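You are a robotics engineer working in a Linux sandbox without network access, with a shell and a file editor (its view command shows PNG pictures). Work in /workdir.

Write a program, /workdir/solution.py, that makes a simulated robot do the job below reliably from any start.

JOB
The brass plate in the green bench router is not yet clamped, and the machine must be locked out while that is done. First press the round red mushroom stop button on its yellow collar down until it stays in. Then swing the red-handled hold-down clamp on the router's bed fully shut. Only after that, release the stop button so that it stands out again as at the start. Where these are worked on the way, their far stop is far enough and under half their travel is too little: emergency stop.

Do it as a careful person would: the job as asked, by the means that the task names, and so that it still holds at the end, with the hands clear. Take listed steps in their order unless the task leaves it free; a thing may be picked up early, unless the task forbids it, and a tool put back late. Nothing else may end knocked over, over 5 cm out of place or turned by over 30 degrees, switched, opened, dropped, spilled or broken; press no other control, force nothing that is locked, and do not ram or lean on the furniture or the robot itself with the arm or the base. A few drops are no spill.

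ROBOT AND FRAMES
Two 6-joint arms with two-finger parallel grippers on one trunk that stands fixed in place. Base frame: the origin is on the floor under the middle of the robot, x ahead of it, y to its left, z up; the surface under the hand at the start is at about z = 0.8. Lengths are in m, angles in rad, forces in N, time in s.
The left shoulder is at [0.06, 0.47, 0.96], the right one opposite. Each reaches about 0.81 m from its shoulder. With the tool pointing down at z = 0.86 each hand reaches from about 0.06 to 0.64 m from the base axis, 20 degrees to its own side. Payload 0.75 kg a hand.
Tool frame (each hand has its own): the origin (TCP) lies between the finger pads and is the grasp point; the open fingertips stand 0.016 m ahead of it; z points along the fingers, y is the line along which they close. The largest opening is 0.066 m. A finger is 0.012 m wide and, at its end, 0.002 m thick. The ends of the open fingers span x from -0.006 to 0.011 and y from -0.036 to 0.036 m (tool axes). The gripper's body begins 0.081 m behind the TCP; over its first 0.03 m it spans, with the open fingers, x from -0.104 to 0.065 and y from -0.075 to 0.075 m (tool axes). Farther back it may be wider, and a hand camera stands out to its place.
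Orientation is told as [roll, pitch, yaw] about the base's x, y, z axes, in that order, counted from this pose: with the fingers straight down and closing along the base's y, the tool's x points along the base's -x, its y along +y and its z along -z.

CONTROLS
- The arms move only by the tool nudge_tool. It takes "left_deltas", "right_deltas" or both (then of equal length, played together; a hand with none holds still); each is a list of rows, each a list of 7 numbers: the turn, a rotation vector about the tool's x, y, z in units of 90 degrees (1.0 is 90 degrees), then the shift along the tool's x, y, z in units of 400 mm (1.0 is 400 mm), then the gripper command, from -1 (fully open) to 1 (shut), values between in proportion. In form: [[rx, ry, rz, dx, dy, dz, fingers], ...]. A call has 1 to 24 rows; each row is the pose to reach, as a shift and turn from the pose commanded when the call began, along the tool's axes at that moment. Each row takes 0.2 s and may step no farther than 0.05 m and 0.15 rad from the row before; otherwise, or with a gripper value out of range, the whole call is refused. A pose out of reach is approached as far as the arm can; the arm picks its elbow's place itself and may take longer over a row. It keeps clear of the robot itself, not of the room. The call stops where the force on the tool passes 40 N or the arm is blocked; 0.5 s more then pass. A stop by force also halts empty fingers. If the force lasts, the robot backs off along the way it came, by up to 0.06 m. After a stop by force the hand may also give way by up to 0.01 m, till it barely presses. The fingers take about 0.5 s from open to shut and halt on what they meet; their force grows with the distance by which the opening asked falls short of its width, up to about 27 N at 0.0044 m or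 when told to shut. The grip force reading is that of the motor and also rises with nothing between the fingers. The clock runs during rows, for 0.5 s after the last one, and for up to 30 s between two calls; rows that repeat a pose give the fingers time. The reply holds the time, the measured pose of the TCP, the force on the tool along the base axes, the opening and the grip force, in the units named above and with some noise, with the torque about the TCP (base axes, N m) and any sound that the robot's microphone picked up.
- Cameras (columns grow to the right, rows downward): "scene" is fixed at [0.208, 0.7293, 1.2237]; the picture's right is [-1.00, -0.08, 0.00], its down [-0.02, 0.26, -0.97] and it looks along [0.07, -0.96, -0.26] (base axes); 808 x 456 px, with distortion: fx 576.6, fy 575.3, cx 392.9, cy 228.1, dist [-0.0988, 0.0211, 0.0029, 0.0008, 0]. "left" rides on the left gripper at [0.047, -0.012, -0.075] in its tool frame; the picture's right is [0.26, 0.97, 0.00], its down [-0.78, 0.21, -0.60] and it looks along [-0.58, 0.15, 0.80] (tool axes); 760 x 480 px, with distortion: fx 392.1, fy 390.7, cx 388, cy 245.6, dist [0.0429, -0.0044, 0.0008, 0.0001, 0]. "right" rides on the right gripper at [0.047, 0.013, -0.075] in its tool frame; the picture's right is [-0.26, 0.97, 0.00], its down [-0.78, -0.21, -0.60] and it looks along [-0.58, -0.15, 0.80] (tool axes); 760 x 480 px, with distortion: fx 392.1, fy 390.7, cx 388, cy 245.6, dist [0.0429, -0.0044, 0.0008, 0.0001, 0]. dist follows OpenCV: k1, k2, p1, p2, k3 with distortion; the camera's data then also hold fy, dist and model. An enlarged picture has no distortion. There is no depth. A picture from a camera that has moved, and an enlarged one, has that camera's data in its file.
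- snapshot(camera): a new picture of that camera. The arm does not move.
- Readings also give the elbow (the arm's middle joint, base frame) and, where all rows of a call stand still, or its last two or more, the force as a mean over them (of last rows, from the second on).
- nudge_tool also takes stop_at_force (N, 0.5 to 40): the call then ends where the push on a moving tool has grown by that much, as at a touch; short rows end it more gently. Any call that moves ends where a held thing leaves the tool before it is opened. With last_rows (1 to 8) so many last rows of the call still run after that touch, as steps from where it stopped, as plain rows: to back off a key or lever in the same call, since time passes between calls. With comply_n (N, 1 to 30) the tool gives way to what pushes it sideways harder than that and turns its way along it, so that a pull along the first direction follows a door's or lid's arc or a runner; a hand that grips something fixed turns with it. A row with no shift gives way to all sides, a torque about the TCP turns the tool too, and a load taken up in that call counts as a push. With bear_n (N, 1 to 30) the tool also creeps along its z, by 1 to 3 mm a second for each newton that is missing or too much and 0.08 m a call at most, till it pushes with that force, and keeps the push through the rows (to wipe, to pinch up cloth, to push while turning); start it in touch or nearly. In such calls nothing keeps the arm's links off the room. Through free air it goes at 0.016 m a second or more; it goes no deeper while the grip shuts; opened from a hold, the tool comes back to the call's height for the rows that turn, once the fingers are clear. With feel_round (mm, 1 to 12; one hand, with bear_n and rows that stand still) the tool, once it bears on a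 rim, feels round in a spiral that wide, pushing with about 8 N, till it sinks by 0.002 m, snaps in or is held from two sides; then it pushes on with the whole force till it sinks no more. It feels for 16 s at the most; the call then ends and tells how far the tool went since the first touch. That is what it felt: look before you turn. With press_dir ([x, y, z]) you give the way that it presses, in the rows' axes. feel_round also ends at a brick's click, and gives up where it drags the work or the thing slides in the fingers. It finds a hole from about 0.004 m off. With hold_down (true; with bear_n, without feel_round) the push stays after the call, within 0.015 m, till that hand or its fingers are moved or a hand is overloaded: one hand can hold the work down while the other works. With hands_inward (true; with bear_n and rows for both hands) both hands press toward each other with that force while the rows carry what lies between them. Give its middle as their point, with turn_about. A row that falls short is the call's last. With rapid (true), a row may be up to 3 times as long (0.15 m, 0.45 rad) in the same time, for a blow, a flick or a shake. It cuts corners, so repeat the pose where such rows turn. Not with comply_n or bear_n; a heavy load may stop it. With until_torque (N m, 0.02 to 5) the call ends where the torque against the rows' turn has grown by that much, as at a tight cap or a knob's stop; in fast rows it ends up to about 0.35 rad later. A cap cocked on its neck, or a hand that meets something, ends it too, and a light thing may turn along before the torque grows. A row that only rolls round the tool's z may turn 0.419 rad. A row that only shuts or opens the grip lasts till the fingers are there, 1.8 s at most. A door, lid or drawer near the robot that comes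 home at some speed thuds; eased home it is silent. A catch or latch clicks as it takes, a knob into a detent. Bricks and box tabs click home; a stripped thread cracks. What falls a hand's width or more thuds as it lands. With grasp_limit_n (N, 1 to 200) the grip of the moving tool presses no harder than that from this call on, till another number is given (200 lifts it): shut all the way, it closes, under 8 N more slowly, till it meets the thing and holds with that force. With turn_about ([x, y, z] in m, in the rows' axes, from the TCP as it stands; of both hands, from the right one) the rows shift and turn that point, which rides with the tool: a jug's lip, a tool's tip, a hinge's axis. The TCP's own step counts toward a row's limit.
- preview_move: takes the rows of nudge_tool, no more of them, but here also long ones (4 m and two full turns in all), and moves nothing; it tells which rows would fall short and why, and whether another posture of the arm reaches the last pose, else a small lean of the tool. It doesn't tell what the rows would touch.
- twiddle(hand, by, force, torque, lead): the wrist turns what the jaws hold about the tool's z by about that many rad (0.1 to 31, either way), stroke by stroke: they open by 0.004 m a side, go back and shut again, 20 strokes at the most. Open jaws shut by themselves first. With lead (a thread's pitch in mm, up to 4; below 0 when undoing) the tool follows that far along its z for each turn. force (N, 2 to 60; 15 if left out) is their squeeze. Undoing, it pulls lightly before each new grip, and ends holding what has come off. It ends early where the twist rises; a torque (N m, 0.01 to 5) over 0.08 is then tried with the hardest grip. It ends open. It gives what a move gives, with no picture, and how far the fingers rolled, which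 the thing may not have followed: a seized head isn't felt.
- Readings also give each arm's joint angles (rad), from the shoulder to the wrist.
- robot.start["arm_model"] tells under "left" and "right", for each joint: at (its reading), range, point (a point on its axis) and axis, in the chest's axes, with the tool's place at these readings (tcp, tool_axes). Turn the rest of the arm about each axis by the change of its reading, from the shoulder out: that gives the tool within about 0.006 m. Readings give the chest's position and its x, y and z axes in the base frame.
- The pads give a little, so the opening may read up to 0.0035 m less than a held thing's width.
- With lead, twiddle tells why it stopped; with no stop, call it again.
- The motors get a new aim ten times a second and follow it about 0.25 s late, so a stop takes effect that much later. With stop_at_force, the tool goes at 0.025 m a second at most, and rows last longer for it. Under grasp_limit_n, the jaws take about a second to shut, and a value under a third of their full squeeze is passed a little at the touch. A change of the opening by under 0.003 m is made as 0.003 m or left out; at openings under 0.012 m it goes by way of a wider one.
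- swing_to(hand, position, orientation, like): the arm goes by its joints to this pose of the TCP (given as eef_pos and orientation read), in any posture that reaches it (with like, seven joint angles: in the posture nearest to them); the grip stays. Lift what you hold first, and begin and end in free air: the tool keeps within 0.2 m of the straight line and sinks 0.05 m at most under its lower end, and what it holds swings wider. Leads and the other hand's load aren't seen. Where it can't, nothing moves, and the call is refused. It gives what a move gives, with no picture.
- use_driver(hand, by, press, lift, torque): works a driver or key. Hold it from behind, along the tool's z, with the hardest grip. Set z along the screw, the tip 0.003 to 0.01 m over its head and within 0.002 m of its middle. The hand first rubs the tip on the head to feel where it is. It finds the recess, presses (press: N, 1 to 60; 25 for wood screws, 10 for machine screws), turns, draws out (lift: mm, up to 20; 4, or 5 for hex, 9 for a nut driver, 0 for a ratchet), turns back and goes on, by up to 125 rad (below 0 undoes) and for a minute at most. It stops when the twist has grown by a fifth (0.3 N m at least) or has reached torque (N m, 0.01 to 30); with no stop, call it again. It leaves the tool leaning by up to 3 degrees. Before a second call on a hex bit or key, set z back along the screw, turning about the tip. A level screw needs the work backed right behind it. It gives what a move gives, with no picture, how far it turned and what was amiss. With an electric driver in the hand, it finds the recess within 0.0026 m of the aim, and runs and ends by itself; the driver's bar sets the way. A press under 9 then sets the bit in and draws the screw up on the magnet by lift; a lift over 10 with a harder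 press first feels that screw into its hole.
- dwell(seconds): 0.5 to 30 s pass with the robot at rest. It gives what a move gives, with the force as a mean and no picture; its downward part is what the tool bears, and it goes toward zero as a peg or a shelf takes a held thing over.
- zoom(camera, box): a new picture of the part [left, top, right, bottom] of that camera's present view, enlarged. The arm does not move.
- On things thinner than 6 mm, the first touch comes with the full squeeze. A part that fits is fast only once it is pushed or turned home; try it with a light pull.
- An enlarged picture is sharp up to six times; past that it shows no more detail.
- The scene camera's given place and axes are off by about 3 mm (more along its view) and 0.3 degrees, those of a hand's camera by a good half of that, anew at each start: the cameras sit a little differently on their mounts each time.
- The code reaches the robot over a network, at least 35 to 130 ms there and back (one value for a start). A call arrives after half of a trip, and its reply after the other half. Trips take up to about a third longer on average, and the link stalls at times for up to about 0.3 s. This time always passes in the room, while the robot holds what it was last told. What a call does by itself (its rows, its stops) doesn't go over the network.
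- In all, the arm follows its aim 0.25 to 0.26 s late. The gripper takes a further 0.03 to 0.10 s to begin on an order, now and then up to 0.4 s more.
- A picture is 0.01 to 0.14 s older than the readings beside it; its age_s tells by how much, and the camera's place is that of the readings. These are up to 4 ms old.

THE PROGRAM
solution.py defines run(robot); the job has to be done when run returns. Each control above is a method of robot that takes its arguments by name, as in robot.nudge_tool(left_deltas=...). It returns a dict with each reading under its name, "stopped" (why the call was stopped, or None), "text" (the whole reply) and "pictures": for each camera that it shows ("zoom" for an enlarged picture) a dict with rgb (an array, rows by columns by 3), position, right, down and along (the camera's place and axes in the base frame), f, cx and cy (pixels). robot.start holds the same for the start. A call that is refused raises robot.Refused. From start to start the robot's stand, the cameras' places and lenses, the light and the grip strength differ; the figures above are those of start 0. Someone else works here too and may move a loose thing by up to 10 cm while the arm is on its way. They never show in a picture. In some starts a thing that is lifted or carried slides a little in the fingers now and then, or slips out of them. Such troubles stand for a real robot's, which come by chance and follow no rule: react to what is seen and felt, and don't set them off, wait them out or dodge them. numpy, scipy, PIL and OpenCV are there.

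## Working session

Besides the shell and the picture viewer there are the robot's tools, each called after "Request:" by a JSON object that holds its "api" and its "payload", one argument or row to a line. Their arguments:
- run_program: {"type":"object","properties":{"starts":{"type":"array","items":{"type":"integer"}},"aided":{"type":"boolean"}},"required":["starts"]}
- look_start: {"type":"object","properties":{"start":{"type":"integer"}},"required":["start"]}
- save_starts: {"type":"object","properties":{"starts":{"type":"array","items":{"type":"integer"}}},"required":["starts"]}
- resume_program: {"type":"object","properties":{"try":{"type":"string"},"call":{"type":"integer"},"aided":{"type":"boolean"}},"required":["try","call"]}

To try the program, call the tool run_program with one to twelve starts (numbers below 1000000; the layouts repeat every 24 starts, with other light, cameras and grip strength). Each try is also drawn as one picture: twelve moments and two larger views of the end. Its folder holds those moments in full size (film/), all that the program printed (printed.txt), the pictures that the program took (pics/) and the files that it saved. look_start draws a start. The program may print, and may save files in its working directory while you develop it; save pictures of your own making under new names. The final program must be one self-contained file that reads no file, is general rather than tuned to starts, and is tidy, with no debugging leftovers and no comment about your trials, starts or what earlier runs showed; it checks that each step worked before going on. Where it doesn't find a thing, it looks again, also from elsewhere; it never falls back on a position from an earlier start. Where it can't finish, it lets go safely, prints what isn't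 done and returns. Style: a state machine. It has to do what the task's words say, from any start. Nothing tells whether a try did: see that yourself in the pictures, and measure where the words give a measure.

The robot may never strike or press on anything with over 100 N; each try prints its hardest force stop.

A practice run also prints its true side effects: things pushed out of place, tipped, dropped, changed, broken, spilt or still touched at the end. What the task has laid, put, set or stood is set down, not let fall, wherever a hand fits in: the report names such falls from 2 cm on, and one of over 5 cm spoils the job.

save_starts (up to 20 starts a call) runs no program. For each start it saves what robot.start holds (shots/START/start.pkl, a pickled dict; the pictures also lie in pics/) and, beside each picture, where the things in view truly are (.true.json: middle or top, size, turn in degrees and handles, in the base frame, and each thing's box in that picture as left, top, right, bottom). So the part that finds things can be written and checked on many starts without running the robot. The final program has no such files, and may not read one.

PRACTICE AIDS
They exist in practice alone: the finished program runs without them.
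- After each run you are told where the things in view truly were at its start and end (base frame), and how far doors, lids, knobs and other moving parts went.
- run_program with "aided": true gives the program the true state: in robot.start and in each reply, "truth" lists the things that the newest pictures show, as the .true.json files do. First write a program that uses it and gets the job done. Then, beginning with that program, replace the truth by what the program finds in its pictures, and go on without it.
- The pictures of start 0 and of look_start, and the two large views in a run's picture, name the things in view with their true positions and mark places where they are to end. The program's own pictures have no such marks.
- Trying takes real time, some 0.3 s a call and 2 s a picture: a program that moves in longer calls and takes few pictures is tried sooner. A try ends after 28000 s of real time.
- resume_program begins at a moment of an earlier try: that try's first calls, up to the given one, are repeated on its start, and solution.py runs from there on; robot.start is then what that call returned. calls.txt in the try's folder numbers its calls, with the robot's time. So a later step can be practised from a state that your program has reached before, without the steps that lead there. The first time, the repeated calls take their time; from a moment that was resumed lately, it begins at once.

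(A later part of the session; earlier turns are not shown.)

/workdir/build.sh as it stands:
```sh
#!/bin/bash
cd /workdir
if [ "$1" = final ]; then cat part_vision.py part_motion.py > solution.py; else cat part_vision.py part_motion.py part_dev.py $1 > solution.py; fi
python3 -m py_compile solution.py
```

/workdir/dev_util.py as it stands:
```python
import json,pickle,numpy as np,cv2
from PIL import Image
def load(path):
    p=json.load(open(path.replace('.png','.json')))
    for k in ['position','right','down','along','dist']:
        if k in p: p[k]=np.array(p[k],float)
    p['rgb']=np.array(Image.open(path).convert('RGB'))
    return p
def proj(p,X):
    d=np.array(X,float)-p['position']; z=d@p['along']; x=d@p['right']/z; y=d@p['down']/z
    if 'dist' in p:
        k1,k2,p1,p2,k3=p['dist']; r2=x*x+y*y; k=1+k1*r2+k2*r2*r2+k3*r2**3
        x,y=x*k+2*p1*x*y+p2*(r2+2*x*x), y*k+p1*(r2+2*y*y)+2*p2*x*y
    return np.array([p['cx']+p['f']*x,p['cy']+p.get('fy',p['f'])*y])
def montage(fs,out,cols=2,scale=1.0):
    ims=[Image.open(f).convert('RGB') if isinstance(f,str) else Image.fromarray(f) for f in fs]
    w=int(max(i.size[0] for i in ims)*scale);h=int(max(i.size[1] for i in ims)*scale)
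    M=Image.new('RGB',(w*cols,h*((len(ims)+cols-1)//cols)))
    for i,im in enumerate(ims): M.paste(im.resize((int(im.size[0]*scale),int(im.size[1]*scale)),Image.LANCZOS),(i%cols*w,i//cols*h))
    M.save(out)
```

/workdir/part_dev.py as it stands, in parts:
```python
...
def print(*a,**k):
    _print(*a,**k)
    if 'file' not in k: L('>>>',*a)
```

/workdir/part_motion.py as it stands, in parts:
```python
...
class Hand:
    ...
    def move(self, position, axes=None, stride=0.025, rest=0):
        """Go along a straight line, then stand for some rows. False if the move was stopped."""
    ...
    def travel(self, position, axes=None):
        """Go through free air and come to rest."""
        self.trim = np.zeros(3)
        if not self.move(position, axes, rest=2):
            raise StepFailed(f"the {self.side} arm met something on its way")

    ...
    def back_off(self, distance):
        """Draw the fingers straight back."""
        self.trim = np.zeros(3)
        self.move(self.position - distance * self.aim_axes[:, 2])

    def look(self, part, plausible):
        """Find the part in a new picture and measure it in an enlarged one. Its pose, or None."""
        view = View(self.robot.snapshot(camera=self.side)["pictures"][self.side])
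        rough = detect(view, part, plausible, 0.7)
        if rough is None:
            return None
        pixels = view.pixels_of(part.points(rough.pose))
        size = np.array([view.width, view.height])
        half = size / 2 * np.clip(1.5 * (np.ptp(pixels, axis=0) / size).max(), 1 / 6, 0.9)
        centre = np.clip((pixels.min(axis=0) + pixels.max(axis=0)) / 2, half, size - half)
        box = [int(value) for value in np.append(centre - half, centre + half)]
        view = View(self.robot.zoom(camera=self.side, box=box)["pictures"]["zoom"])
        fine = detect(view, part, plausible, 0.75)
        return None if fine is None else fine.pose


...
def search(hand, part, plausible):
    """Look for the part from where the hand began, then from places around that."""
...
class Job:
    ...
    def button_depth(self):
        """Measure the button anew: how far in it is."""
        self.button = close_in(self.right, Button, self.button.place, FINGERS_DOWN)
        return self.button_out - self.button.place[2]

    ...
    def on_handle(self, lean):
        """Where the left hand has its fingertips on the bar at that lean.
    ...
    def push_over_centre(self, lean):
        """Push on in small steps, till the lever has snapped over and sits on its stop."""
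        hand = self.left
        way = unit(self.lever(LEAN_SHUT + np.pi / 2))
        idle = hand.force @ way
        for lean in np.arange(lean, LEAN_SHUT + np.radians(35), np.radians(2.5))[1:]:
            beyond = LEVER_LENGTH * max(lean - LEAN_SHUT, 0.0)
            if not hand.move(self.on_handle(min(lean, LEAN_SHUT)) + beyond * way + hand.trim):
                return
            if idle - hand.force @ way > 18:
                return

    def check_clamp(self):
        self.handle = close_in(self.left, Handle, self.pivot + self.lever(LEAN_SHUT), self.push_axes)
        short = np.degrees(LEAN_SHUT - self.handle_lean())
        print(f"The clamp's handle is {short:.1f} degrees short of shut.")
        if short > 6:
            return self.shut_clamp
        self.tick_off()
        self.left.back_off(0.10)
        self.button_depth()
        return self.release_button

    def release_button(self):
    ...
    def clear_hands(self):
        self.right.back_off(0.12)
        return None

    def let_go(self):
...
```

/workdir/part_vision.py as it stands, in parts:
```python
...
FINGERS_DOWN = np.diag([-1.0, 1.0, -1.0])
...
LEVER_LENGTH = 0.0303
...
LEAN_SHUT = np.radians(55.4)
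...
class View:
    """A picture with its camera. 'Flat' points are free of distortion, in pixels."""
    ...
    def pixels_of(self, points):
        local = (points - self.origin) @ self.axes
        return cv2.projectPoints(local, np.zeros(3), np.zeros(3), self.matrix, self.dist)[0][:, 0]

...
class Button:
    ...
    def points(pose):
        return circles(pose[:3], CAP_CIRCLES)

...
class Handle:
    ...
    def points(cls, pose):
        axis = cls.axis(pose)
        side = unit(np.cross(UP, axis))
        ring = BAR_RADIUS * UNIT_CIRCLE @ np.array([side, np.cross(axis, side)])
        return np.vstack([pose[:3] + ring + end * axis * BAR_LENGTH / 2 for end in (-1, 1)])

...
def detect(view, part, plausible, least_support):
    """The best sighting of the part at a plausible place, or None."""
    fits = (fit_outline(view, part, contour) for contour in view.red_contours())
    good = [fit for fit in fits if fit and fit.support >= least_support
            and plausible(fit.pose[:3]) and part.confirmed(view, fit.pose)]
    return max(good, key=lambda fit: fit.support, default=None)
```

Request:
{"api": "run_program", "payload": {
  "starts": [4,0],
  "aided": true
}}

```text
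start 4: the program ran to its end; ended at 99 s after 128 calls; force stops 0; side effects: none; picture: runs/009_start4/film.png
truly, at the start (base frame, m): emergency stop middle [0.289, -0.221, 0.873], slid to 0.0 (shut 0.0, open 0.006); router hold-down middle [0.42, 0.042, 0.9], turned to 63.0 degrees (shut 0.0, open 63.0); router motor lead middle [0.502, -0.199, 1.079]; router head middle [0.491, -0.16, 1.005], slid to 0.0 (shut 0.0, open 0.038); router head handwheel middle [0.528, -0.16, 1.086], turned to 0.0 degrees (shut 0.0, open 360.0); router chuck middle [0.48, -0.16, 0.949], turned to 0.0 degrees (shut 0.0, open 360.0); router power switch middle [0.279, 0.1, 0.86], turned to -0.0 degrees (shut 0.0, open 24.0); router collet nut middle [0.48, -0.16, 0.932], turned 90.0 degrees; router carriage middle [0.546, -0.16, 1.013], slid to 0.11 (shut -0.12, open 0.12); router engraving point middle [0.48, -0.16, 0.919], turned 90.0 degrees; hold-down pad middle [0.42, -0.008, 0.903], slid to -0.0 (shut 0.0, open 0.002); router start key middle [0.265, -0.196, 0.857], slid to -0.0 (shut 0.0, open 0.002); hold-down link middle [0.42, 0.021, 0.888], turned to -99.8 degrees (shut 0.0, open -100.0); router carriage handwheel middle [0.555, -0.154, 1.0], turned to 9900.0 degrees (shut 0.0, open 360.0); hold-down arm middle [0.42, 0.0, 0.887], turned to 80.3 degrees (shut 0.0, open 81.0); router spindle key middle [0.265, -0.166, 0.857], slid to -0.0 (shut 0.0, open 0.002)
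truly, at the end (base frame, m): emergency stop middle [0.289, -0.221, 0.873], slid to -0.0 (shut 0.0, open 0.006); router hold-down middle [0.42, 0.018, 0.888], turned to -0.0 degrees (shut 0.0, open 63.0); hold-down link middle [0.42, 0.008, 0.879], turned to 0.0 degrees (shut 0.0, open -100.0); hold-down arm middle [0.42, -0.011, 0.874], turned to 0.0 degrees (shut 0.0, open 81.0); router power switch middle [0.279, 0.1, 0.86], turned to -0.0 degrees (shut 0.0, open 24.0); router start key middle [0.265, -0.196, 0.857], slid to -0.0 (shut 0.0, open 0.002); router spindle key middle [0.265, -0.166, 0.857], slid to -0.0 (shut 0.0, open 0.002); router probe key middle [0.265, -0.136, 0.857], slid to -0.0 (shut 0.0, open 0.002); brass blank middle [0.42, -0.05, 0.866], turned -90.0 degrees; router home key middle [0.265, -0.106, 0.857], slid to -0.0 (shut 0.0, open 0.002); router bed middle [0.42, -0.049, 0.853], slid to 0.06 (shut -0.06, open 0.06); bench router cord middle [0.483, 0.2, 0.81]; router head middle [0.491, -0.16, 1.005], slid to 0.0 (shut 0.0, open 0.038); router motor lead middle [0.502, -0.199, 1.079]; router chuck middle [0.48, -0.16, 0.949], turned to 0.0 degrees (shut 0.0, open 360.0); router collet nut middle [0.48, -0.16, 0.932], turned 90.0 degrees
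truly, parts that move: emergency stop slides from 0 (shut) to 6 (open) mm: 0 at the start, 0 to 6 on the way, -0 at the end; router hold-down turns from 0 (shut) to 63 (open) degrees: 63 at the start, -0 to 63 on the way, -0 at the end; router head slides from 0 (shut) to 38 (open) mm: 0 at the start, 0 to 0 on the way, 0 at the end; router head handwheel turns from 0 (shut) to 360 (open) degrees: 0 at the start, 0 to 0 on the way, 0 at the end; router chuck turns from 0 (shut) to 360 (open) degrees: 0 at the start, 0 to 0 on the way, 0 at the end; router power switch turns from 0 (shut) to 24 (open) degrees: -0 at the start, -0 to -0 on the way, -0 at the end; router carriage slides from -120 (shut) to 120 (open) mm: 110 at the start, 110 to 110 on the way, 110 at the end; hold-down pad slides from 0 (shut) to 2 (open) mm: -0 at the start, -0 to 0.7 on the way, 0.7 at the end
The stop button is 5.7 mm in.
The clamp's handle is 1.3 degrees short of shut.
The stop button is 0.1 mm in.
Done: the clamp was shut under lock-out, and the stop button is released.

start 0: the program ran to its end; ended at 103 s after 126 calls; force stops 0; side effects: none; picture: runs/009_start0/film.png
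truly, at the start (base frame, m): emergency stop middle [0.289, -0.121, 0.873], slid to 0.0 (shut 0.0, open 0.006); router hold-down middle [0.42, 0.142, 0.9], turned to 63.0 degrees (shut 0.0, open 63.0); router motor lead middle [0.502, -0.099, 1.079]; router head middle [0.491, -0.06, 1.005], slid to 0.0 (shut 0.0, open 0.038); router start key middle [0.265, -0.096, 0.857], slid to -0.0 (shut 0.0, open 0.002); router spindle key middle [0.265, -0.066, 0.857], slid to -0.0 (shut 0.0, open 0.002); router power switch middle [0.279, 0.2, 0.86], turned to -0.0 degrees (shut 0.0, open 24.0); hold-down link middle [0.42, 0.121, 0.888], turned to -99.8 degrees (shut 0.0, open -100.0); router probe key middle [0.265, -0.036, 0.857], slid to -0.0 (shut 0.0, open 0.002); router head handwheel middle [0.528, -0.06, 1.086], turned to 0.0 degrees (shut 0.0, open 360.0); router chuck middle [0.48, -0.06, 0.949], turned to 0.0 degrees (shut 0.0, open 360.0); hold-down arm middle [0.42, 0.1, 0.887], turned to 80.3 degrees (shut 0.0, open 81.0); router home key middle [0.265, -0.006, 0.857], slid to -0.0 (shut 0.0, open 0.002); router collet nut middle [0.48, -0.06, 0.932], turned 90.0 degrees; router engraving point middle [0.48, -0.06, 0.919], turned 90.0 degrees; router carriage middle [0.546, -0.06, 1.013], slid to 0.11 (shut -0.12, open 0.12)
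truly, at the end (base frame, m): emergency stop middle [0.289, -0.121, 0.873], slid to -0.0 (shut 0.0, open 0.006); router hold-down middle [0.42, 0.118, 0.888], turned to -0.0 degrees (shut 0.0, open 63.0); hold-down link middle [0.42, 0.108, 0.879], turned to 0.0 degrees (shut 0.0, open -100.0); hold-down arm middle [0.42, 0.089, 0.874], turned to 0.0 degrees (shut 0.0, open 81.0); router start key middle [0.265, -0.096, 0.857], slid to -0.0 (shut 0.0, open 0.002); router power switch middle [0.279, 0.2, 0.86], turned to -0.0 degrees (shut 0.0, open 24.0); router spindle key middle [0.265, -0.066, 0.857], slid to -0.0 (shut 0.0, open 0.002); router probe key middle [0.265, -0.036, 0.857], slid to -0.0 (shut 0.0, open 0.002); brass blank middle [0.42, 0.05, 0.866], turned -90.0 degrees; router home key middle [0.265, -0.006, 0.857], slid to -0.0 (shut 0.0, open 0.002); router bed middle [0.42, 0.051, 0.853], slid to 0.06 (shut -0.06, open 0.06); router head middle [0.491, -0.06, 1.005], slid to 0.0 (shut 0.0, open 0.038); router chuck middle [0.48, -0.06, 0.949], turned to 0.0 degrees (shut 0.0, open 360.0); router motor lead middle [0.502, -0.099, 1.079]; router collet nut middle [0.48, -0.06, 0.932], turned 90.0 degrees; router bed handwheel middle [0.389, 0.05, 0.832], turned to 5399.8 degrees (shut 0.0, open 360.0)
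truly, parts that move: emergency stop slides from 0 (shut) to 6 (open) mm: 0 at the start, 0 to 6 on the way, -0 at the end; router hold-down turns from 0 (shut) to 63 (open) degrees: 63 at the start, -0 to 63 on the way, -0 at the end; router head slides from 0 (shut) to 38 (open) mm: 0 at the start, 0 to 0 on the way, 0 at the end; router start key slides from 0 (shut) to 2 (open) mm: -0 at the start, -0 to -0 on the way, -0 at the end; router spindle key slides from 0 (shut) to 2 (open) mm: -0 at the start, -0 to -0 on the way, -0 at the end; router power switch turns from 0 (shut) to 24 (open) degrees: -0 at the start, -0 to -0 on the way, -0 at the end; hold-down link turns from 0 (shut) to -100 (open) degrees: -99.8 at the start, -99.8 to 0 on the way, 0 at the end; router probe key slides from 0 (shut) to 2 (open) mm: -0 at the start, -0 to -0 on the way, -0 at the end
The stop button is 6.2 mm in.
The clamp's handle is -0.6 degrees short of shut.
The stop button is 1.1 mm in.
Done: the clamp was shut under lock-out, and the stop button is released.
```

```bash
cd /workdir; ls runs/009_start4; cut -c1-190 runs/009_start4/log.txt | sed 's/  */ /g; s/ w=0.0659//; s/ |F|=[0-9]*//'
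```

```text
calls.txt
film
film.png
log.txt
pics
printed.txt
solution.py
 see stop button 392 None
r travel/_m t=1.9 p=[ 280. -246. 1097.] lag=[-3. -2.6 3.8] F=[10.7 9.7 8. ] [0.0, 63.0]
 see stop button 392 (1.0, array([ 293.2, -240.7, 873.8]))
 see stop button 2362 (1.0, array([ 293. , -240.7, 876.7]))
r travel/_m t=4.1 p=[ 281.7 -242.1 1011.4] lag=[-1.7 1.4 -4.7] F=[0.9 0.8 6.4] [0.0, 63.0]
 see stop button 392 (1.0, array([ 293.5, -235.8, 873.9]))
 see stop button 2201 (1.0, array([ 293.3, -235.8, 875.8]))
FIX seen [ 293.3 -235.8 875.8] [] tool [ 281.7 -242.1 1011.4] place [ 293.3 -235.8 875.8] lean [-0. 0. -0.]
r travel/_m t=5.8 p=[ 286.2 -236.9 965.8] lag=[-1.4 1.1 -5. ] F=[1.5 0.5 7.2] [0.0, 63.0]
 see stop button 392 (1.0, array([ 292.7, -233.2, 875.2]))
 see stop button 1823 (1.0, array([ 292.6, -233.1, 876.8]))
FIX seen [ 292.6 -233.1 876.8] [] tool [ 286.2 -236.9 965.8] place [ 291.7 -228.5 876.6] lean [3. 0.6 0.4]
r travel/_m t=7.4 p=[ 288.6 -229.4 926.6] lag=[-1.4 0.9 -5. ] F=[ 1.6 -0.1 6.6] [0.0, 63.0]
 see stop button 392 (1.0, array([ 293.1, -230.8, 876. ]))
 see stop button 1534 (0.96, array([ 292.2, -230.6, 878.3]))
FIX seen [ 292.2 -230.6 878.3] [] tool [ 288.6 -229.4 926.6] place [ 291.9 -227.7 877.5] lean [3.4 0.5 0.2]
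r set_fingers/_m t=9.5 p=[ 287.8 -229.7 925.1] lag=[-0.6 1.2 -3.5] F=[ 1.5 -0.2 3.8] w=0.0 [0.0, 63.0]
r steer/_m t=10.4 p=[ 292.3 -227.4 915. ] lag=[-0.3 -1.3 -5.5] F=[0.1 1.8 6.6] w=0.0 [0.0, 63.0]
r steer/_m t=11.2 p=[ 292.1 -228.8 907.5] lag=[-0.3 -0.6 -6.3] F=[-0.7 1.4 6. ] w=0.0 [0.0, 63.0]
r steer/_m t=11.9 p=[ 292.6 -228.4 901.3] lag=[-0.9 -1. -5.9] F=[0.6 1.2 5.9] w=0.0 [0.0, 63.0]
r steer/_m t=12.7 p=[ 292.9 -228.3 896.9] lag=[-1.5 -1.2 -5. ] F=[0.5 1.1 5.3] w=0.0 [0.0, 63.0]
r press_button/_m t=13.4 p=[ 292.4 -228.6 895.1] lag=[-1.6 -1.1 -4.9] F=[1.4 1. 6.5] w=0.0 [0.0, 63.0]
r press_button/_m t=14.2 p=[ 292.5 -228.5 894.7] lag=[-1.7 -1.2 -6.5] F=[-0.4 0. 11.6] w=0.0 [0.0003, 63.0]
r press_button/_m t=14.9 p=[ 292.8 -228.9 892.2] lag=[-2. -0.8 -6. ] F=[0.7 1.7 6.4] w=0.0 [0.0027, 63.0]
r press_button/_m t=15.7 p=[ 293.2 -228. 889. ] lag=[-2.4 -1.7 -4.8] F=[3.6 0.2 6.7] w=0.0 ['heard: click'] [0.006, 63.0]
r press_button/_m t=16.4 p=[ 293.2 -228.1 888.7] lag=[-2.4 -1.6 -6.5] F=[ 3.6 0.7 11.8] w=0.0 [0.006, 63.0]
r press_button/_m t=17.2 p=[ 293.3 -228.1 888.6] lag=[-2.5 -1.6 -8.4] F=[ 3.8 1.8 18.8] w=0.0 [0.006, 63.0]
r back_off/_m t=18.3 p=[ 291.1 -229.8 928.9] lag=[2.2 1.7 9.7] F=[ 1.3 0.1 -9.1] w=0.0 [0.006, 63.0]
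r set_fingers/_m t=20.1 p=[ 291.6 -229.4 931.2] lag=[1.7 1.3 7.4] F=[ 0.3 -0.3 -6.9] [0.006, 63.0]
r travel/_m t=21.6 p=[ 277.7 -229.4 999. ] lag=[1.2 1.7 8.5] F=[ 1.6 -0.6 -8.4] [0.006, 63.0]
 see stop button 392 (1.0, array([ 294.1, -235.4, 869.5]))
 see stop button 2232 (1.0, array([ 294. , -235.3, 870.8]))
FIX seen [ 294. -235.3 870.8] [] tool [ 277.7 -229.4 999. ] place [ 294. -235.3 870.8] lean [-0. -0. -0.]
r travel/_m t=23.5 p=[ 286. -234.6 960.2] lag=[-0.5 -0.7 -4.4] F=[0.4 1.3 7.1] [0.006, 63.0]
 see stop button 392 (1.0, array([ 292.9, -233.1, 869.6]))
 see stop button 1823 (1.0, array([ 292.5, -233. , 871.8]))
FIX seen [ 292.5 -233. 871.8] [] tool [ 286. -234.6 960.2] place [ 290.4 -229.4 871.1] lean [2.4 1.5 0.3]
r travel/_m t=25.1 p=[ 287.5 -229.3 921.6] lag=[-1.6 -0.1 -5.5] F=[ 2.3 -0.8 6.4] [0.006, 63.0]
 see stop button 392 (1.0, array([ 292.9, -230.8, 870.1]))
 see stop button 1556 (0.97, array([ 292. , -230.5, 872.5]))
FIX seen [ 292. -230.5 872.5] [] tool [ 287.5 -229.3 921.6] place [ 291.1 -227.8 871.8] lean [ 3.4 1. -0.4]
>>> The stop button is 5.7 mm in.
r back_off/_m t=26.6 p=[ 286.1 -230.4 973.4] lag=[1.4 1.1 8.2] F=[-0.8 1.1 -8.6] [0.006, 63.0]
 see clamp handle 392 (0.98, array([417.4, 38.8, 891.5]))
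 see clamp handle 2340 (1.0, array([421.8, 38.7, 885.2]))
l travel/_m t=30.7 p=[400.9 129.6 984.2] lag=[-0.9 1.1 -8.9] F=[ 0.1 -1.4 4.6] [0.006, 63.0]
 see clamp handle 392 (1.0, array([426. , 46. , 912.9]))
 see clamp handle 2119 (1.0, array([426.7, 44.4, 911.7]))
FIX seen [426.7 44.4 911.7] [ 4.7 -0.3] tool [400.9 129.6 984.2] place [426.7 44.4 911.7] lean [-0. 0. -0.]
l travel/_m t=32.5 p=[410.1 107.3 973.8] lag=[ 2.3 -2.8 -3.1] F=[-12.3 11.2 -1.1] [0.006, 63.0]
 see clamp handle 392 (1.0, array([425.6, 45.5, 911.7]))
 see clamp handle 1855 (1.0, array([425.5, 46.2, 912. ]))
FIX seen [425.5 46.2 912. ] [ 4.9 -0.3] tool [410.1 107.3 973.8] place [424.7 46. 910.9] lean [ 0.7 0.5 -0.5]
l travel/_m t=34.3 p=[414.3 80.1 944.6] lag=[ 2.9 -2.2 -2.5] F=[-12.7 10.3 -0.5] [0.006, 63.0]
 see clamp handle 392 (0.99, array([425.3, 47.7, 910.7]))
 see clamp handle 1458 (1.0, array([426.1, 46. , 909.7]))
FIX seen [426.1 46. 909.7] [ 5.8 -0. ] tool [414.3 80.1 944.6] place [426. 47.6 908.8] lean [ 2.3 -0.5 -0.5]
l set_fingers/_m t=36.5 p=[414.9 78.8 945.7] lag=[ 2.3 -0.9 -3.6] F=[-10.5 8.2 -0.4] w=0.0 [0.006, 63.0]
l steer/_m t=37.5 p=[418.5 76.3 931.9] lag=[ 1.5 2.6 -9. ] F=[ 3.7 -3.1 5.6] w=0.0 [0.006, 63.0]
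l steer/_m t=38.4 p=[420.5 75.1 918.2] lag=[ 1.6 0.3 -6.8] F=[-3.8 2.7 4.1] w=0.0 [0.006, 63.0]
l steer/_m t=39.2 p=[421.2 74.4 915.6] lag=[ 1.7 -2.7 -3.2] F=[-11.9 11.2 0.5] w=0.0 [0.006, 63.0]
l steer/_m t=39.9 p=[422.2 69.5 918.6] lag=[ 1.2 -2.9 -2.9] F=[-12.9 11.5 1.5] w=0.0 [0.006, 63.0]
l steer/_m t=40.7 p=[422.4 65.1 921.1] lag=[ 1. -2.7 -3.3] F=[-13.9 12. -1. ] w=0.0 [0.006, 63.0]
l steer/_m t=41.4 p=[422.5 63. 922.1] lag=[ 1.1 -4.1 -3.5] F=[-13.4 13.6 -1.7] w=0.0 [0.006, 61.3]
l steer/_m t=42.2 p=[423. 58.9 923.5] lag=[ 0.9 -4.4 -4.1] F=[-13.5 12.8 -0.6] w=0.0 [0.006, 54.9]
l steer/_m t=42.9 p=[422.9 54.5 923.8] lag=[ 1.1 -3.9 -4.2] F=[-13.9 12.2 -0.2] w=0.0 [0.006, 48.0]
l steer/_m t=43.7 p=[423.6 50.5 923.5] lag=[ 0.8 -3.2 -3.9] F=[-14.7 13. 0.5] w=0.0 [0.006, 41.1]
l steer/_m t=44.4 p=[423.8 47.6 923. ] lag=[ 0.8 -3.2 -3.5] F=[-14. 11.8 -0.6] w=0.0 [0.006, 36.1]
l steer/_m t=45.2 p=[424.2 44.9 922.9] lag=[ 0.7 -3.5 -3.7] F=[-14.7 13.4 -0.3] w=0.0 [0.006, 32.2]
l steer/_m t=45.9 p=[424.3 41.3 921.5] lag=[ 0.7 -3.1 -3.5] F=[-13.2 13.7 1. ] w=0.0 [0.006, 25.3]
l steer/_m t=46.7 p=[424.3 38.4 920.4] lag=[ 1. -2.9 -4.1] F=[-11.1 11.9 1.7] w=0.0 [0.006, 20.3]
l push_over_ce/_m t=47.4 p=[424.3 37.4 919.6] lag=[ 1.2 -2.7 -4.4] F=[-12.5 13.2 0.3] w=0.0 [0.006, 17.6]
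l push_over_ce/_m t=48.2 p=[424.3 37. 919.4] lag=[ 1.3 -3.3 -5. ] F=[-10.1 11.6 1.9] w=0.0 [0.006, 16.9]
l push_over_ce/_m t=48.9 p=[424.2 35.5 918.1] lag=[ 1.5 -2.8 -4.6] F=[-12.7 13.9 0.8] w=0.0 [0.006, 13.3]
l push_over_ce/_m t=49.7 p=[424.3 34.8 917.9] lag=[ 1.5 -3.1 -5.3] F=[-12.7 15.2 1.8] w=0.0 [0.006, 12.1]
l push_over_ce/_m t=50.4 p=[424.5 34.4 917.7] lag=[ 1.4 -3.6 -6.1] F=[-13.4 16.7 4.4] w=0.0 [0.006, 11.6]
l push_over_ce/_m t=51.2 p=[424.7 34.4 917.5] lag=[ 1.3 -4.4 -6.9] F=[-12.9 15.6 5.7] w=0.0 [0.006, 11.2]
l push_over_ce/_m t=51.9 p=[425.2 33.7 917.2] lag=[ 0.8 -4.5 -7.6] F=[-16. 19.1 7. ] w=0.0 [0.006, 10.2]
l push_over_ce/_m t=52.7 p=[425.5 33.3 917.1] lag=[ 0.6 -4.9 -8.6] F=[-16.1 20.7 8.3] w=0.0 [0.006, 9.8]
l push_over_ce/_m t=53.4 p=[425.5 32.9 916.9] lag=[ 0.7 -5.3 -9.5] F=[-16.7 20.5 10.2] w=0.0 [0.006, 9.4]
l push_over_ce/_m t=54.2 p=[426.3 32.4 916.8] lag=[ -0.1 -5.5 -10.5] F=[-17.2 23.3 10.3] w=0.0 [0.006, 8.2]
l push_over_ce/_m t=54.9 p=[426.5 29.9 913.4] lag=[-0.2 -3.8 -8.1] F=[-12.7 15.8 5.6] w=0.0 [0.006, -0.0]
l push_over_ce/_m t=55.7 p=[426.7 29.7 913.5] lag=[-0.3 -4.3 -9.3] F=[-15.3 19.9 7. ] w=0.0 [0.006, -0.0]
l push_over_ce/_m t=56.4 p=[426.9 29.6 913.5] lag=[ -0.5 -4.9 -10.4] F=[-15.1 18.9 8.3] w=0.0 [0.006, -0.0]
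l push_over_ce/_m t=57.2 p=[426.9 29.4 913.6] lag=[ -0.4 -5.5 -11.6] F=[-17.8 24.5 9.8] w=0.0 [0.006, -0.0]
l push_over_ce/_m t=57.9 p=[427.2 29.3 913.7] lag=[ -0.6 -6.1 -12.8] F=[-18.3 24.5 11.1] w=0.0 [0.006, -0.0]
l push_over_ce/_m t=58.7 p=[428. 28.8 913.9] lag=[ -1.3 -6.4 -14.1] F=[-21.9 28.5 13.3] w=0.0 [0.006, -0.0]
l back_off/_m t=59.8 p=[418.7 57.6 940.3] lag=[ 1. 2.8 11.5] F=[ 14.5 -13.2 -3.2] w=0.0 [0.006, -0.0]
l set_fingers/_m t=61.6 p=[417.9 58.7 939.6] lag=[ 1.8 1.7 12.2] F=[ 14. -12.3 -2.2] [0.006, -0.0]
l travel/_m t=63.1 p=[408.1 109.6 976. ] lag=[-1.1 1.2 10.1] F=[ 14.4 -12.2 -1.1] [0.006, -0.0]
 see clamp handle 392 (0.96, array([426.6, 14.9, 899.6]))
 see clamp handle 2247 (0.94, array([426.3, 16.7, 900.4]))
FIX seen [426.3 16.7 900.4] [ 5. -0.2] tool [408.1 109.6 976. ] place [426.3 16.7 900.4] lean [ 0. 0. -0.]
l travel/_m t=64.9 p=[409.8 81.2 960.3] lag=[ 2.3 -4.3 -0.9] F=[-12.3 11.1 -0.5] [0.006, -0.0]
 see clamp handle 392 (0.96, array([426. , 15.9, 898. ]))
 see clamp handle 1890 (0.96, array([425.8, 17.4, 898.6]))
FIX seen [425.8 17.4 898.6] [ 5.3 -0.1] tool [409.8 81.2 960.3] place [424.5 20.1 895.7] lean [ 2.7 0.5 -0.7]
l travel/_m t=66.7 p=[415.3 56.1 929. ] lag=[ 1.7 -4.2 -2.1] F=[-11.9 11.5 1.6] [0.006, -0.0]
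 see clamp handle 392 (0.95, array([426.3, 18.2, 897.3]))
 see clamp handle 1505 (0.94, array([426.1, 18.5, 897.3]))
FIX seen [426.1 18.5 897.3] [7.7 0.6] tool [415.3 56.1 929. ] place [425.9 20.1 895.7] lean [ 2.8 -0.5 -0.5]
>>> The clamp's handle is 1.3 degrees short of shut.
l back_off/_m t=68.7 p=[401.1 117.6 997.1] lag=[-2.3 1.6 7.7] F=[ 13.5 -11.2 -1. ] [0.006, -0.0]
r travel/_m t=69.8 p=[ 277.6 -230.3 994.6] lag=[0.5 2.5 7.2] F=[ 1. 1.8 -8.4] [0.006, -0.0]
 see stop button 392 (1.0, array([ 294. , -235.2, 869. ]))
 see stop button 2214 (1.0, array([ 293.9, -235.2, 870.3]))
FIX seen [ 293.9 -235.2 870.3] [] tool [ 277.6 -230.3 994.6] place [ 293.9 -235.2 870.3] lean [ 0. 0. -0.]
r travel/_m t=71.6 p=[ 285.4 -235.7 960.8] lag=[ 0. 0.5 -5.5] F=[0.2 1.3 7.4] [0.006, -0.0]
 see stop button 392 (1.0, array([ 293. , -233.1, 869.2]))
 see stop button 1835 (1.0, array([ 292.4, -233. , 871.6]))
FIX seen [ 292.4 -233. 871.6] [] tool [ 285.4 -235.7 960.8] place [ 290.4 -229.7 870.8] lean [2.3 1.4 0.3]
r travel/_m t=73.2 p=[ 288. -230.2 921.7] lag=[-2.1 0.5 -5.9] F=[2.7 0.4 6.7] [0.006, -0.0]
 see stop button 392 (1.0, array([ 292.9, -230.8, 869.9]))
 see stop button 1546 (0.97, array([ 292. , -230.5, 872.3]))
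FIX seen [ 292. -230.5 872.3] [] tool [ 288. -230.2 921.7] place [ 291.2 -227.8 871.6] lean [ 3.4 1. -0.4]
r set_fingers/_m t=75.0 p=[ 287.3 -229.6 920.6] lag=[-1.4 -0.1 -4.8] F=[2.5 1.2 6.7] w=0.05 [0.006, -0.0]
r steer/_m t=76.0 p=[ 292. -227.4 906.4] lag=[-0.5 -1.3 -4.8] F=[-0.6 2. 6.4] w=0.05 [0.006, -0.0]
r steer/_m t=76.7 p=[ 291.9 -228.3 898.5] lag=[-0.8 -1.2 -5.8] F=[0.5 1.6 6. ] w=0.05 [0.006, -0.0]
r steer/_m t=77.5 p=[ 292.1 -228.3 891.6] lag=[-1.2 -1.4 -5.6] F=[1.2 1.7 6. ] w=0.05 [0.006, -0.0]
r steer/_m t=78.2 p=[ 291.6 -229. 886.7] lag=[-1.1 -1. -6.3] F=[1.7 1.6 6.1] w=0.05 [0.006, -0.0]
r steer/_m t=79.0 p=[ 291.8 -228.7 881.9] lag=[-1.4 -1.1 -6.2] F=[1.1 0.9 6.6] w=0.05 [0.006, -0.0]
r steer/_m t=79.7 p=[ 292.5 -228.2 878.6] lag=[-2.3 -1.6 -6.1] F=[2. 1.9 7.1] w=0.05 [0.006, -0.0]
r set_fingers/_m t=81.3 p=[ 292.3 -227.5 878.4] lag=[-2.1 -2.3 -5.9] F=[-0.2 0.3 4.5] w=0.0273 [0.006, -0.0]
r pull_button/_m t=82.0 p=[ 292.2 -227.5 878.4] lag=[-2. -2.3 -3.9] F=[-2.1 -2. -0.6] w=0.0273 [0.006, -0.0]
r pull_button/_m t=82.8 p=[ 292.2 -227.5 878.5] lag=[-2. -2.3 -2. ] F=[-2. -2.2 -5.5] w=0.0273 [0.0059, -0.0]
r pull_button/_m t=83.5 p=[ 292.1 -227.5 878.7] lag=[-1.9 -2.3 -0.2] F=[-0.8 -0.9 -8.3] w=0.0273 [0.0057, -0.0]
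r pull_button/_m t=84.3 p=[ 292.1 -227.4 879.5] lag=[-1.9 -2.4 1. ] F=[ 0.7 0. -8.6] w=0.0273 [0.0049, -0.0]
r pull_button/_m t=85.0 p=[ 292.3 -227.2 880.3] lag=[-2.1 -2.6 2.2] F=[ 1.6 0.7 -8.8] w=0.0273 [0.0041, -0.0]
r pull_button/_m t=85.8 p=[ 292.3 -227.5 881.8] lag=[-2.1 -2.3 2.7] F=[ 3.5 4.6 -7.5] w=0.0273 [0.0027, -0.0]
r pull_button/_m t=86.5 p=[ 292.4 -227.4 884.4] lag=[-2.2 -2.4 2.1] F=[ 5.7 6.4 -4.4] w=0.0273 ['heard: click'] [0.0002, -0.0]
r pull_button/_m t=87.3 p=[ 292.2 -227.3 884.7] lag=[-2. -2.5 3.8] F=[ 4. 5.1 -13.6] w=0.0273 [-0.0, -0.0]
r pull_button/_m t=88.0 p=[ 292.1 -227.4 884.7] lag=[-1.9 -2.4 5.8] F=[ 4.4 5.2 -21.6] w=0.0273 [-0.0, -0.0]
r set_fingers/_m t=89.6 p=[ 289.8 -229.3 885.7] lag=[ 0.4 -0.5 4.8] F=[ 3.9 5.4 -6.4] w=0.0505 [-0.0, -0.0]
r back_off/_m t=90.7 p=[ 288.4 -230.6 937.2] lag=[1.4 1.3 8.5] F=[-1.1 0.1 -8.4] w=0.0505 [-0.0, -0.0]
r set_fingers/_m t=92.7 p=[ 288.3 -230.5 937.7] lag=[1.5 1.2 8. ] F=[1.6 3.5 1.5] [-0.0, -0.0]
r travel/_m t=94.2 p=[ 278.4 -229.1 993.5] lag=[-0.2 1.3 8.1] F=[ 1.1 -0.1 -8.3] [-0.0, -0.0]
 see stop button 392 (1.0, array([ 293.9, -235. , 874.8]))
 see stop button 2166 (1.0, array([ 293.8, -234.9, 876.3]))
FIX seen [ 293.8 -234.9 876.3] [] tool [ 278.4 -229.1 993.5] place [ 293.8 -234.9 876.3] lean [-0. -0. 0.]
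r travel/_m t=95.8 p=[ 284.5 -233. 964.7] lag=[ 0.8 -1.9 -3.4] F=[-0.9 0.6 7. ] [-0.0, -0.0]
 see stop button 392 (1.0, array([ 293.2, -233.2, 875.6]))
 see stop button 1839 (1.0, array([ 292.9, -233.1, 877.1]))
FIX seen [ 292.9 -233.1 877.1] [] tool [ 284.5 -233. 964.7] place [ 291.6 -229.8 876.5] lean [2.3 1. 0.4]
r travel/_m t=97.5 p=[ 288.3 -229.6 926.2] lag=[-1.2 -0.2 -4.7] F=[1.2 0.4 6.5] [-0.0, -0.0]
 see stop button 392 (1.0, array([ 292.9, -230.7, 875.6]))
 see stop button 1540 (0.93, array([ 291.9, -230.4, 878.3]))
FIX seen [ 291.9 -230.4 878.3] [] tool [ 288.3 -229.6 926.2] place [ 291. -227.7 877.3] lean [3.4 1.2 0.3]
>>> The stop button is 0.1 mm in.
r back_off/_m t=99.3 p=[ 287.5 -229.8 1037.3] lag=[0.8 0.2 8.9] F=[ 0.9 0.5 -7.2] [-0.0, -0.0]
>>> Done: the clamp was shut under lock-out, and the stop button is released.
```

```bash
cd /workdir; cat > overlay.py <<'EOF'
import sys,glob
from part_vision import *
from dev_util import *
def draw(f):
    p=load(f);v=View(p);im=p['rgb'].copy()
    for part in (Button,Handle):
        s=detect(v,part,lambda x:0.8<x[2]<0.97,0.6)
        if s:
            q=cv2.convexHull(v.pixels_of(part.points(s.pose)).astype(np.float32))
            cv2.polylines(im,[np.round(q*16).astype(np.int32)],True,(0,255,255),1,cv2.LINE_AA,4)
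            cv2.putText(im,f'{f[-13:]} {part.name} {s.support}',(5,20),0,0.7,(255,255,0),2)
    return im
if __name__=='__main__':
    fs=sorted(glob.glob(sys.argv[1]+'/pics/*zoom.png'))
    montage([draw(fs[int(i)]) for i in sys.argv[2:]],'/tmp/ov.png',3,0.66)
EOF
python3 overlay.py runs/009_start4 3 6 10 13 8 19
```

```text
(no output)
```

View /tmp/ov.png

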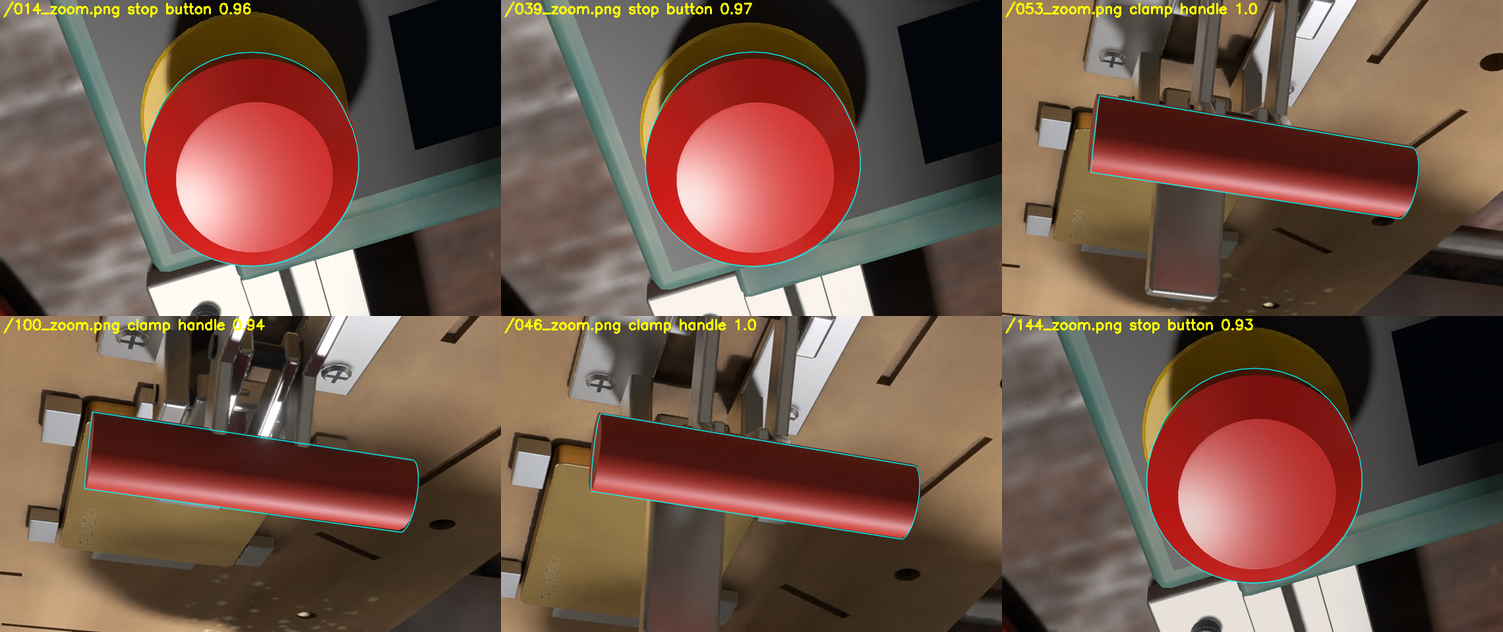

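View /workdir/runs/009_start0/film.png

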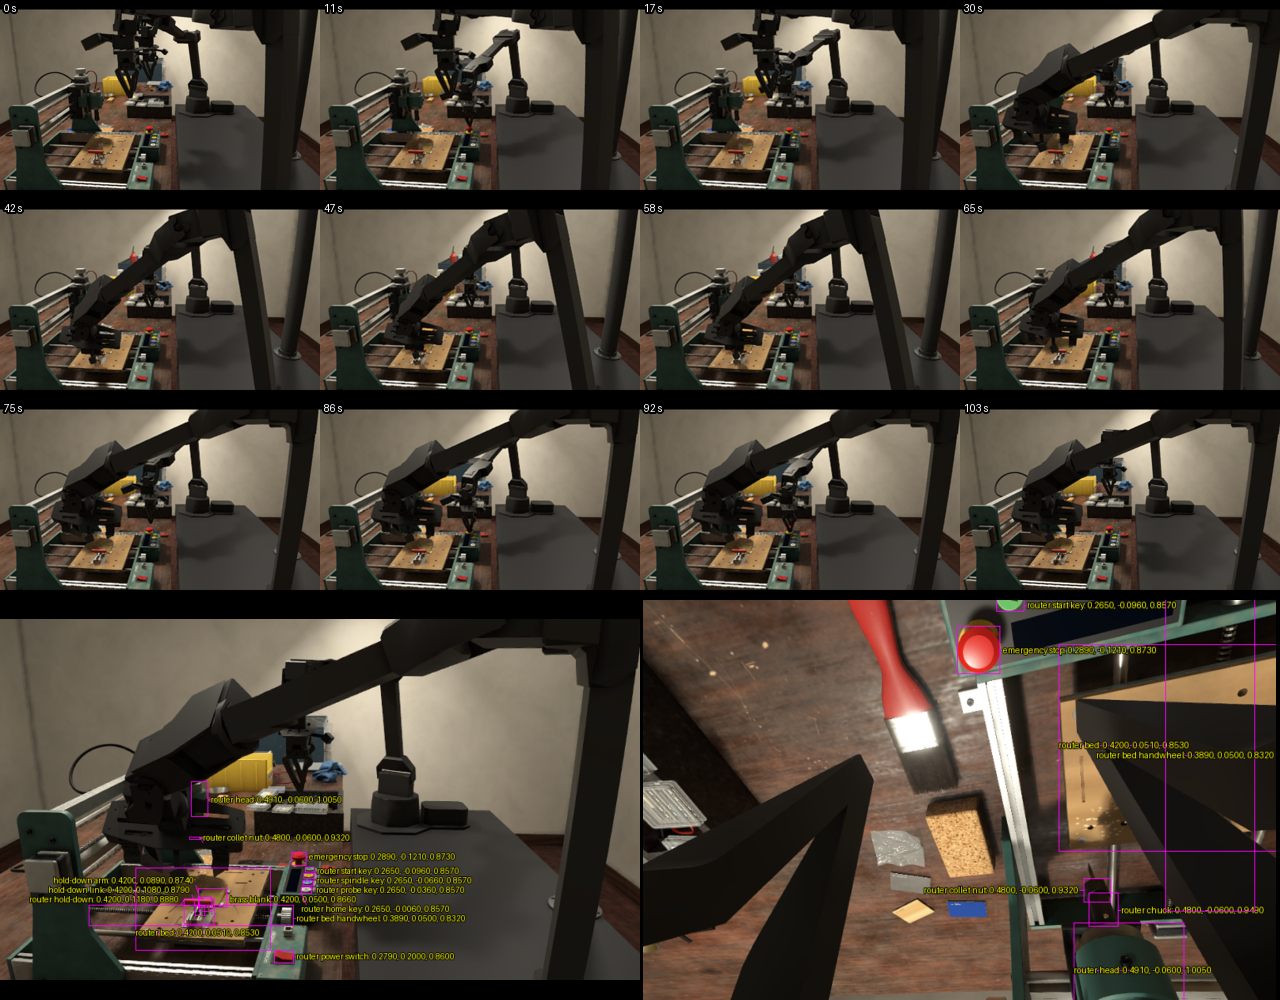

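```bash
cd /workdir; python3 - <<'EOF'
s=open('part_motion.py').read()
old=s[s.index('        idle = hand.force @ way\n'):s.index('    def check_clamp')]
new='''        idle, peak, snapped = hand.force @ way, 0.0, False
        for lean in np.arange(lean, LEAN_SHUT + np.radians(35), np.radians(2.5))[1:]:
            before = hand.position
            beyond = LEVER_LENGTH * max(lean - LEAN_SHUT, 0.0)
            if not hand.move(self.on_handle(min(lean, LEAN_SHUT)) + beyond * way + hand.trim):
                return
            load = idle - hand.force @ way
            snapped = snapped or (peak > 6 and load < peak and (hand.position - before) @ way > 0.002)
            peak = max(peak, load)
            if load > (8 if snapped else 22):
                return

'''
s=s.replace(old,new)
s=s.replace('''        self.left.back_off(0.10)
        self.button_depth()
        return self.release_button
''','''        return self.leave_clamp

    def leave_clamp(self):
        """The left hand is out of the machine before the lock-out ends."""
        self.left.go_home()
        self.button_depth()
        return self.release_button
''')
s=s.replace('''        self.right.back_off(0.12)
        return None
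''','''        self.right.go_home()
        return None
''')
s=s.replace('''    def look(self, part''','''    def go_home(self):
        self.back_off(0.09)
        self.travel(self.home, FINGERS_DOWN)

    def look(self, part''')
open('part_motion.py','w').write(s)
EOF
./build.sh
cat > stats.py <<'EOF'
import sys,glob,re,numpy as np
for d in sorted(sum([glob.glob(f'runs/{a}_start*') for a in sys.argv[1:]],[]),key=lambda d:(d[:8],int(d.split('start')[1]))):
    L=open(d+'/log.txt').read().splitlines()
    def F(tag): return [float(re.search(r'\|F\|=(\d+)',l).group(1)) for l in L if tag in l[:30] and '|F|' in l]
    sup=[float(m.group(1)) for l in L if (m:=re.search(r'see .* \d{3,4} \(([\d.]+),',l))]
    miss=[('B' if 'button' in l else 'H') for l in L if l.startswith('  see') and l.endswith('None')]
    res=[re.search(r'is (-?[\d.]+)',l).group(1) for l in L if l.startswith('>>> The')]
    po=F('push_over'); fr=F('l steer')
    w=[re.search(r'w=([\d.]+)',l).group(1) for l in L if 'pull_button' in l[:20]]
    print(d[5:],res,'miss',''.join(miss),'minsup',min(sup,default=0),'press',max(F('press_b'),default=0),'free',max(fr,default=0),'push',[int(x) for x in po[-7:]],len(po),'pull',max(F('pull_b'),default=0),w[:1],'trav',max(F('travel')),'clicks',sum('click' in l for l in L),L[-1][4:12])
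EOF
```

```text
(no output)
```

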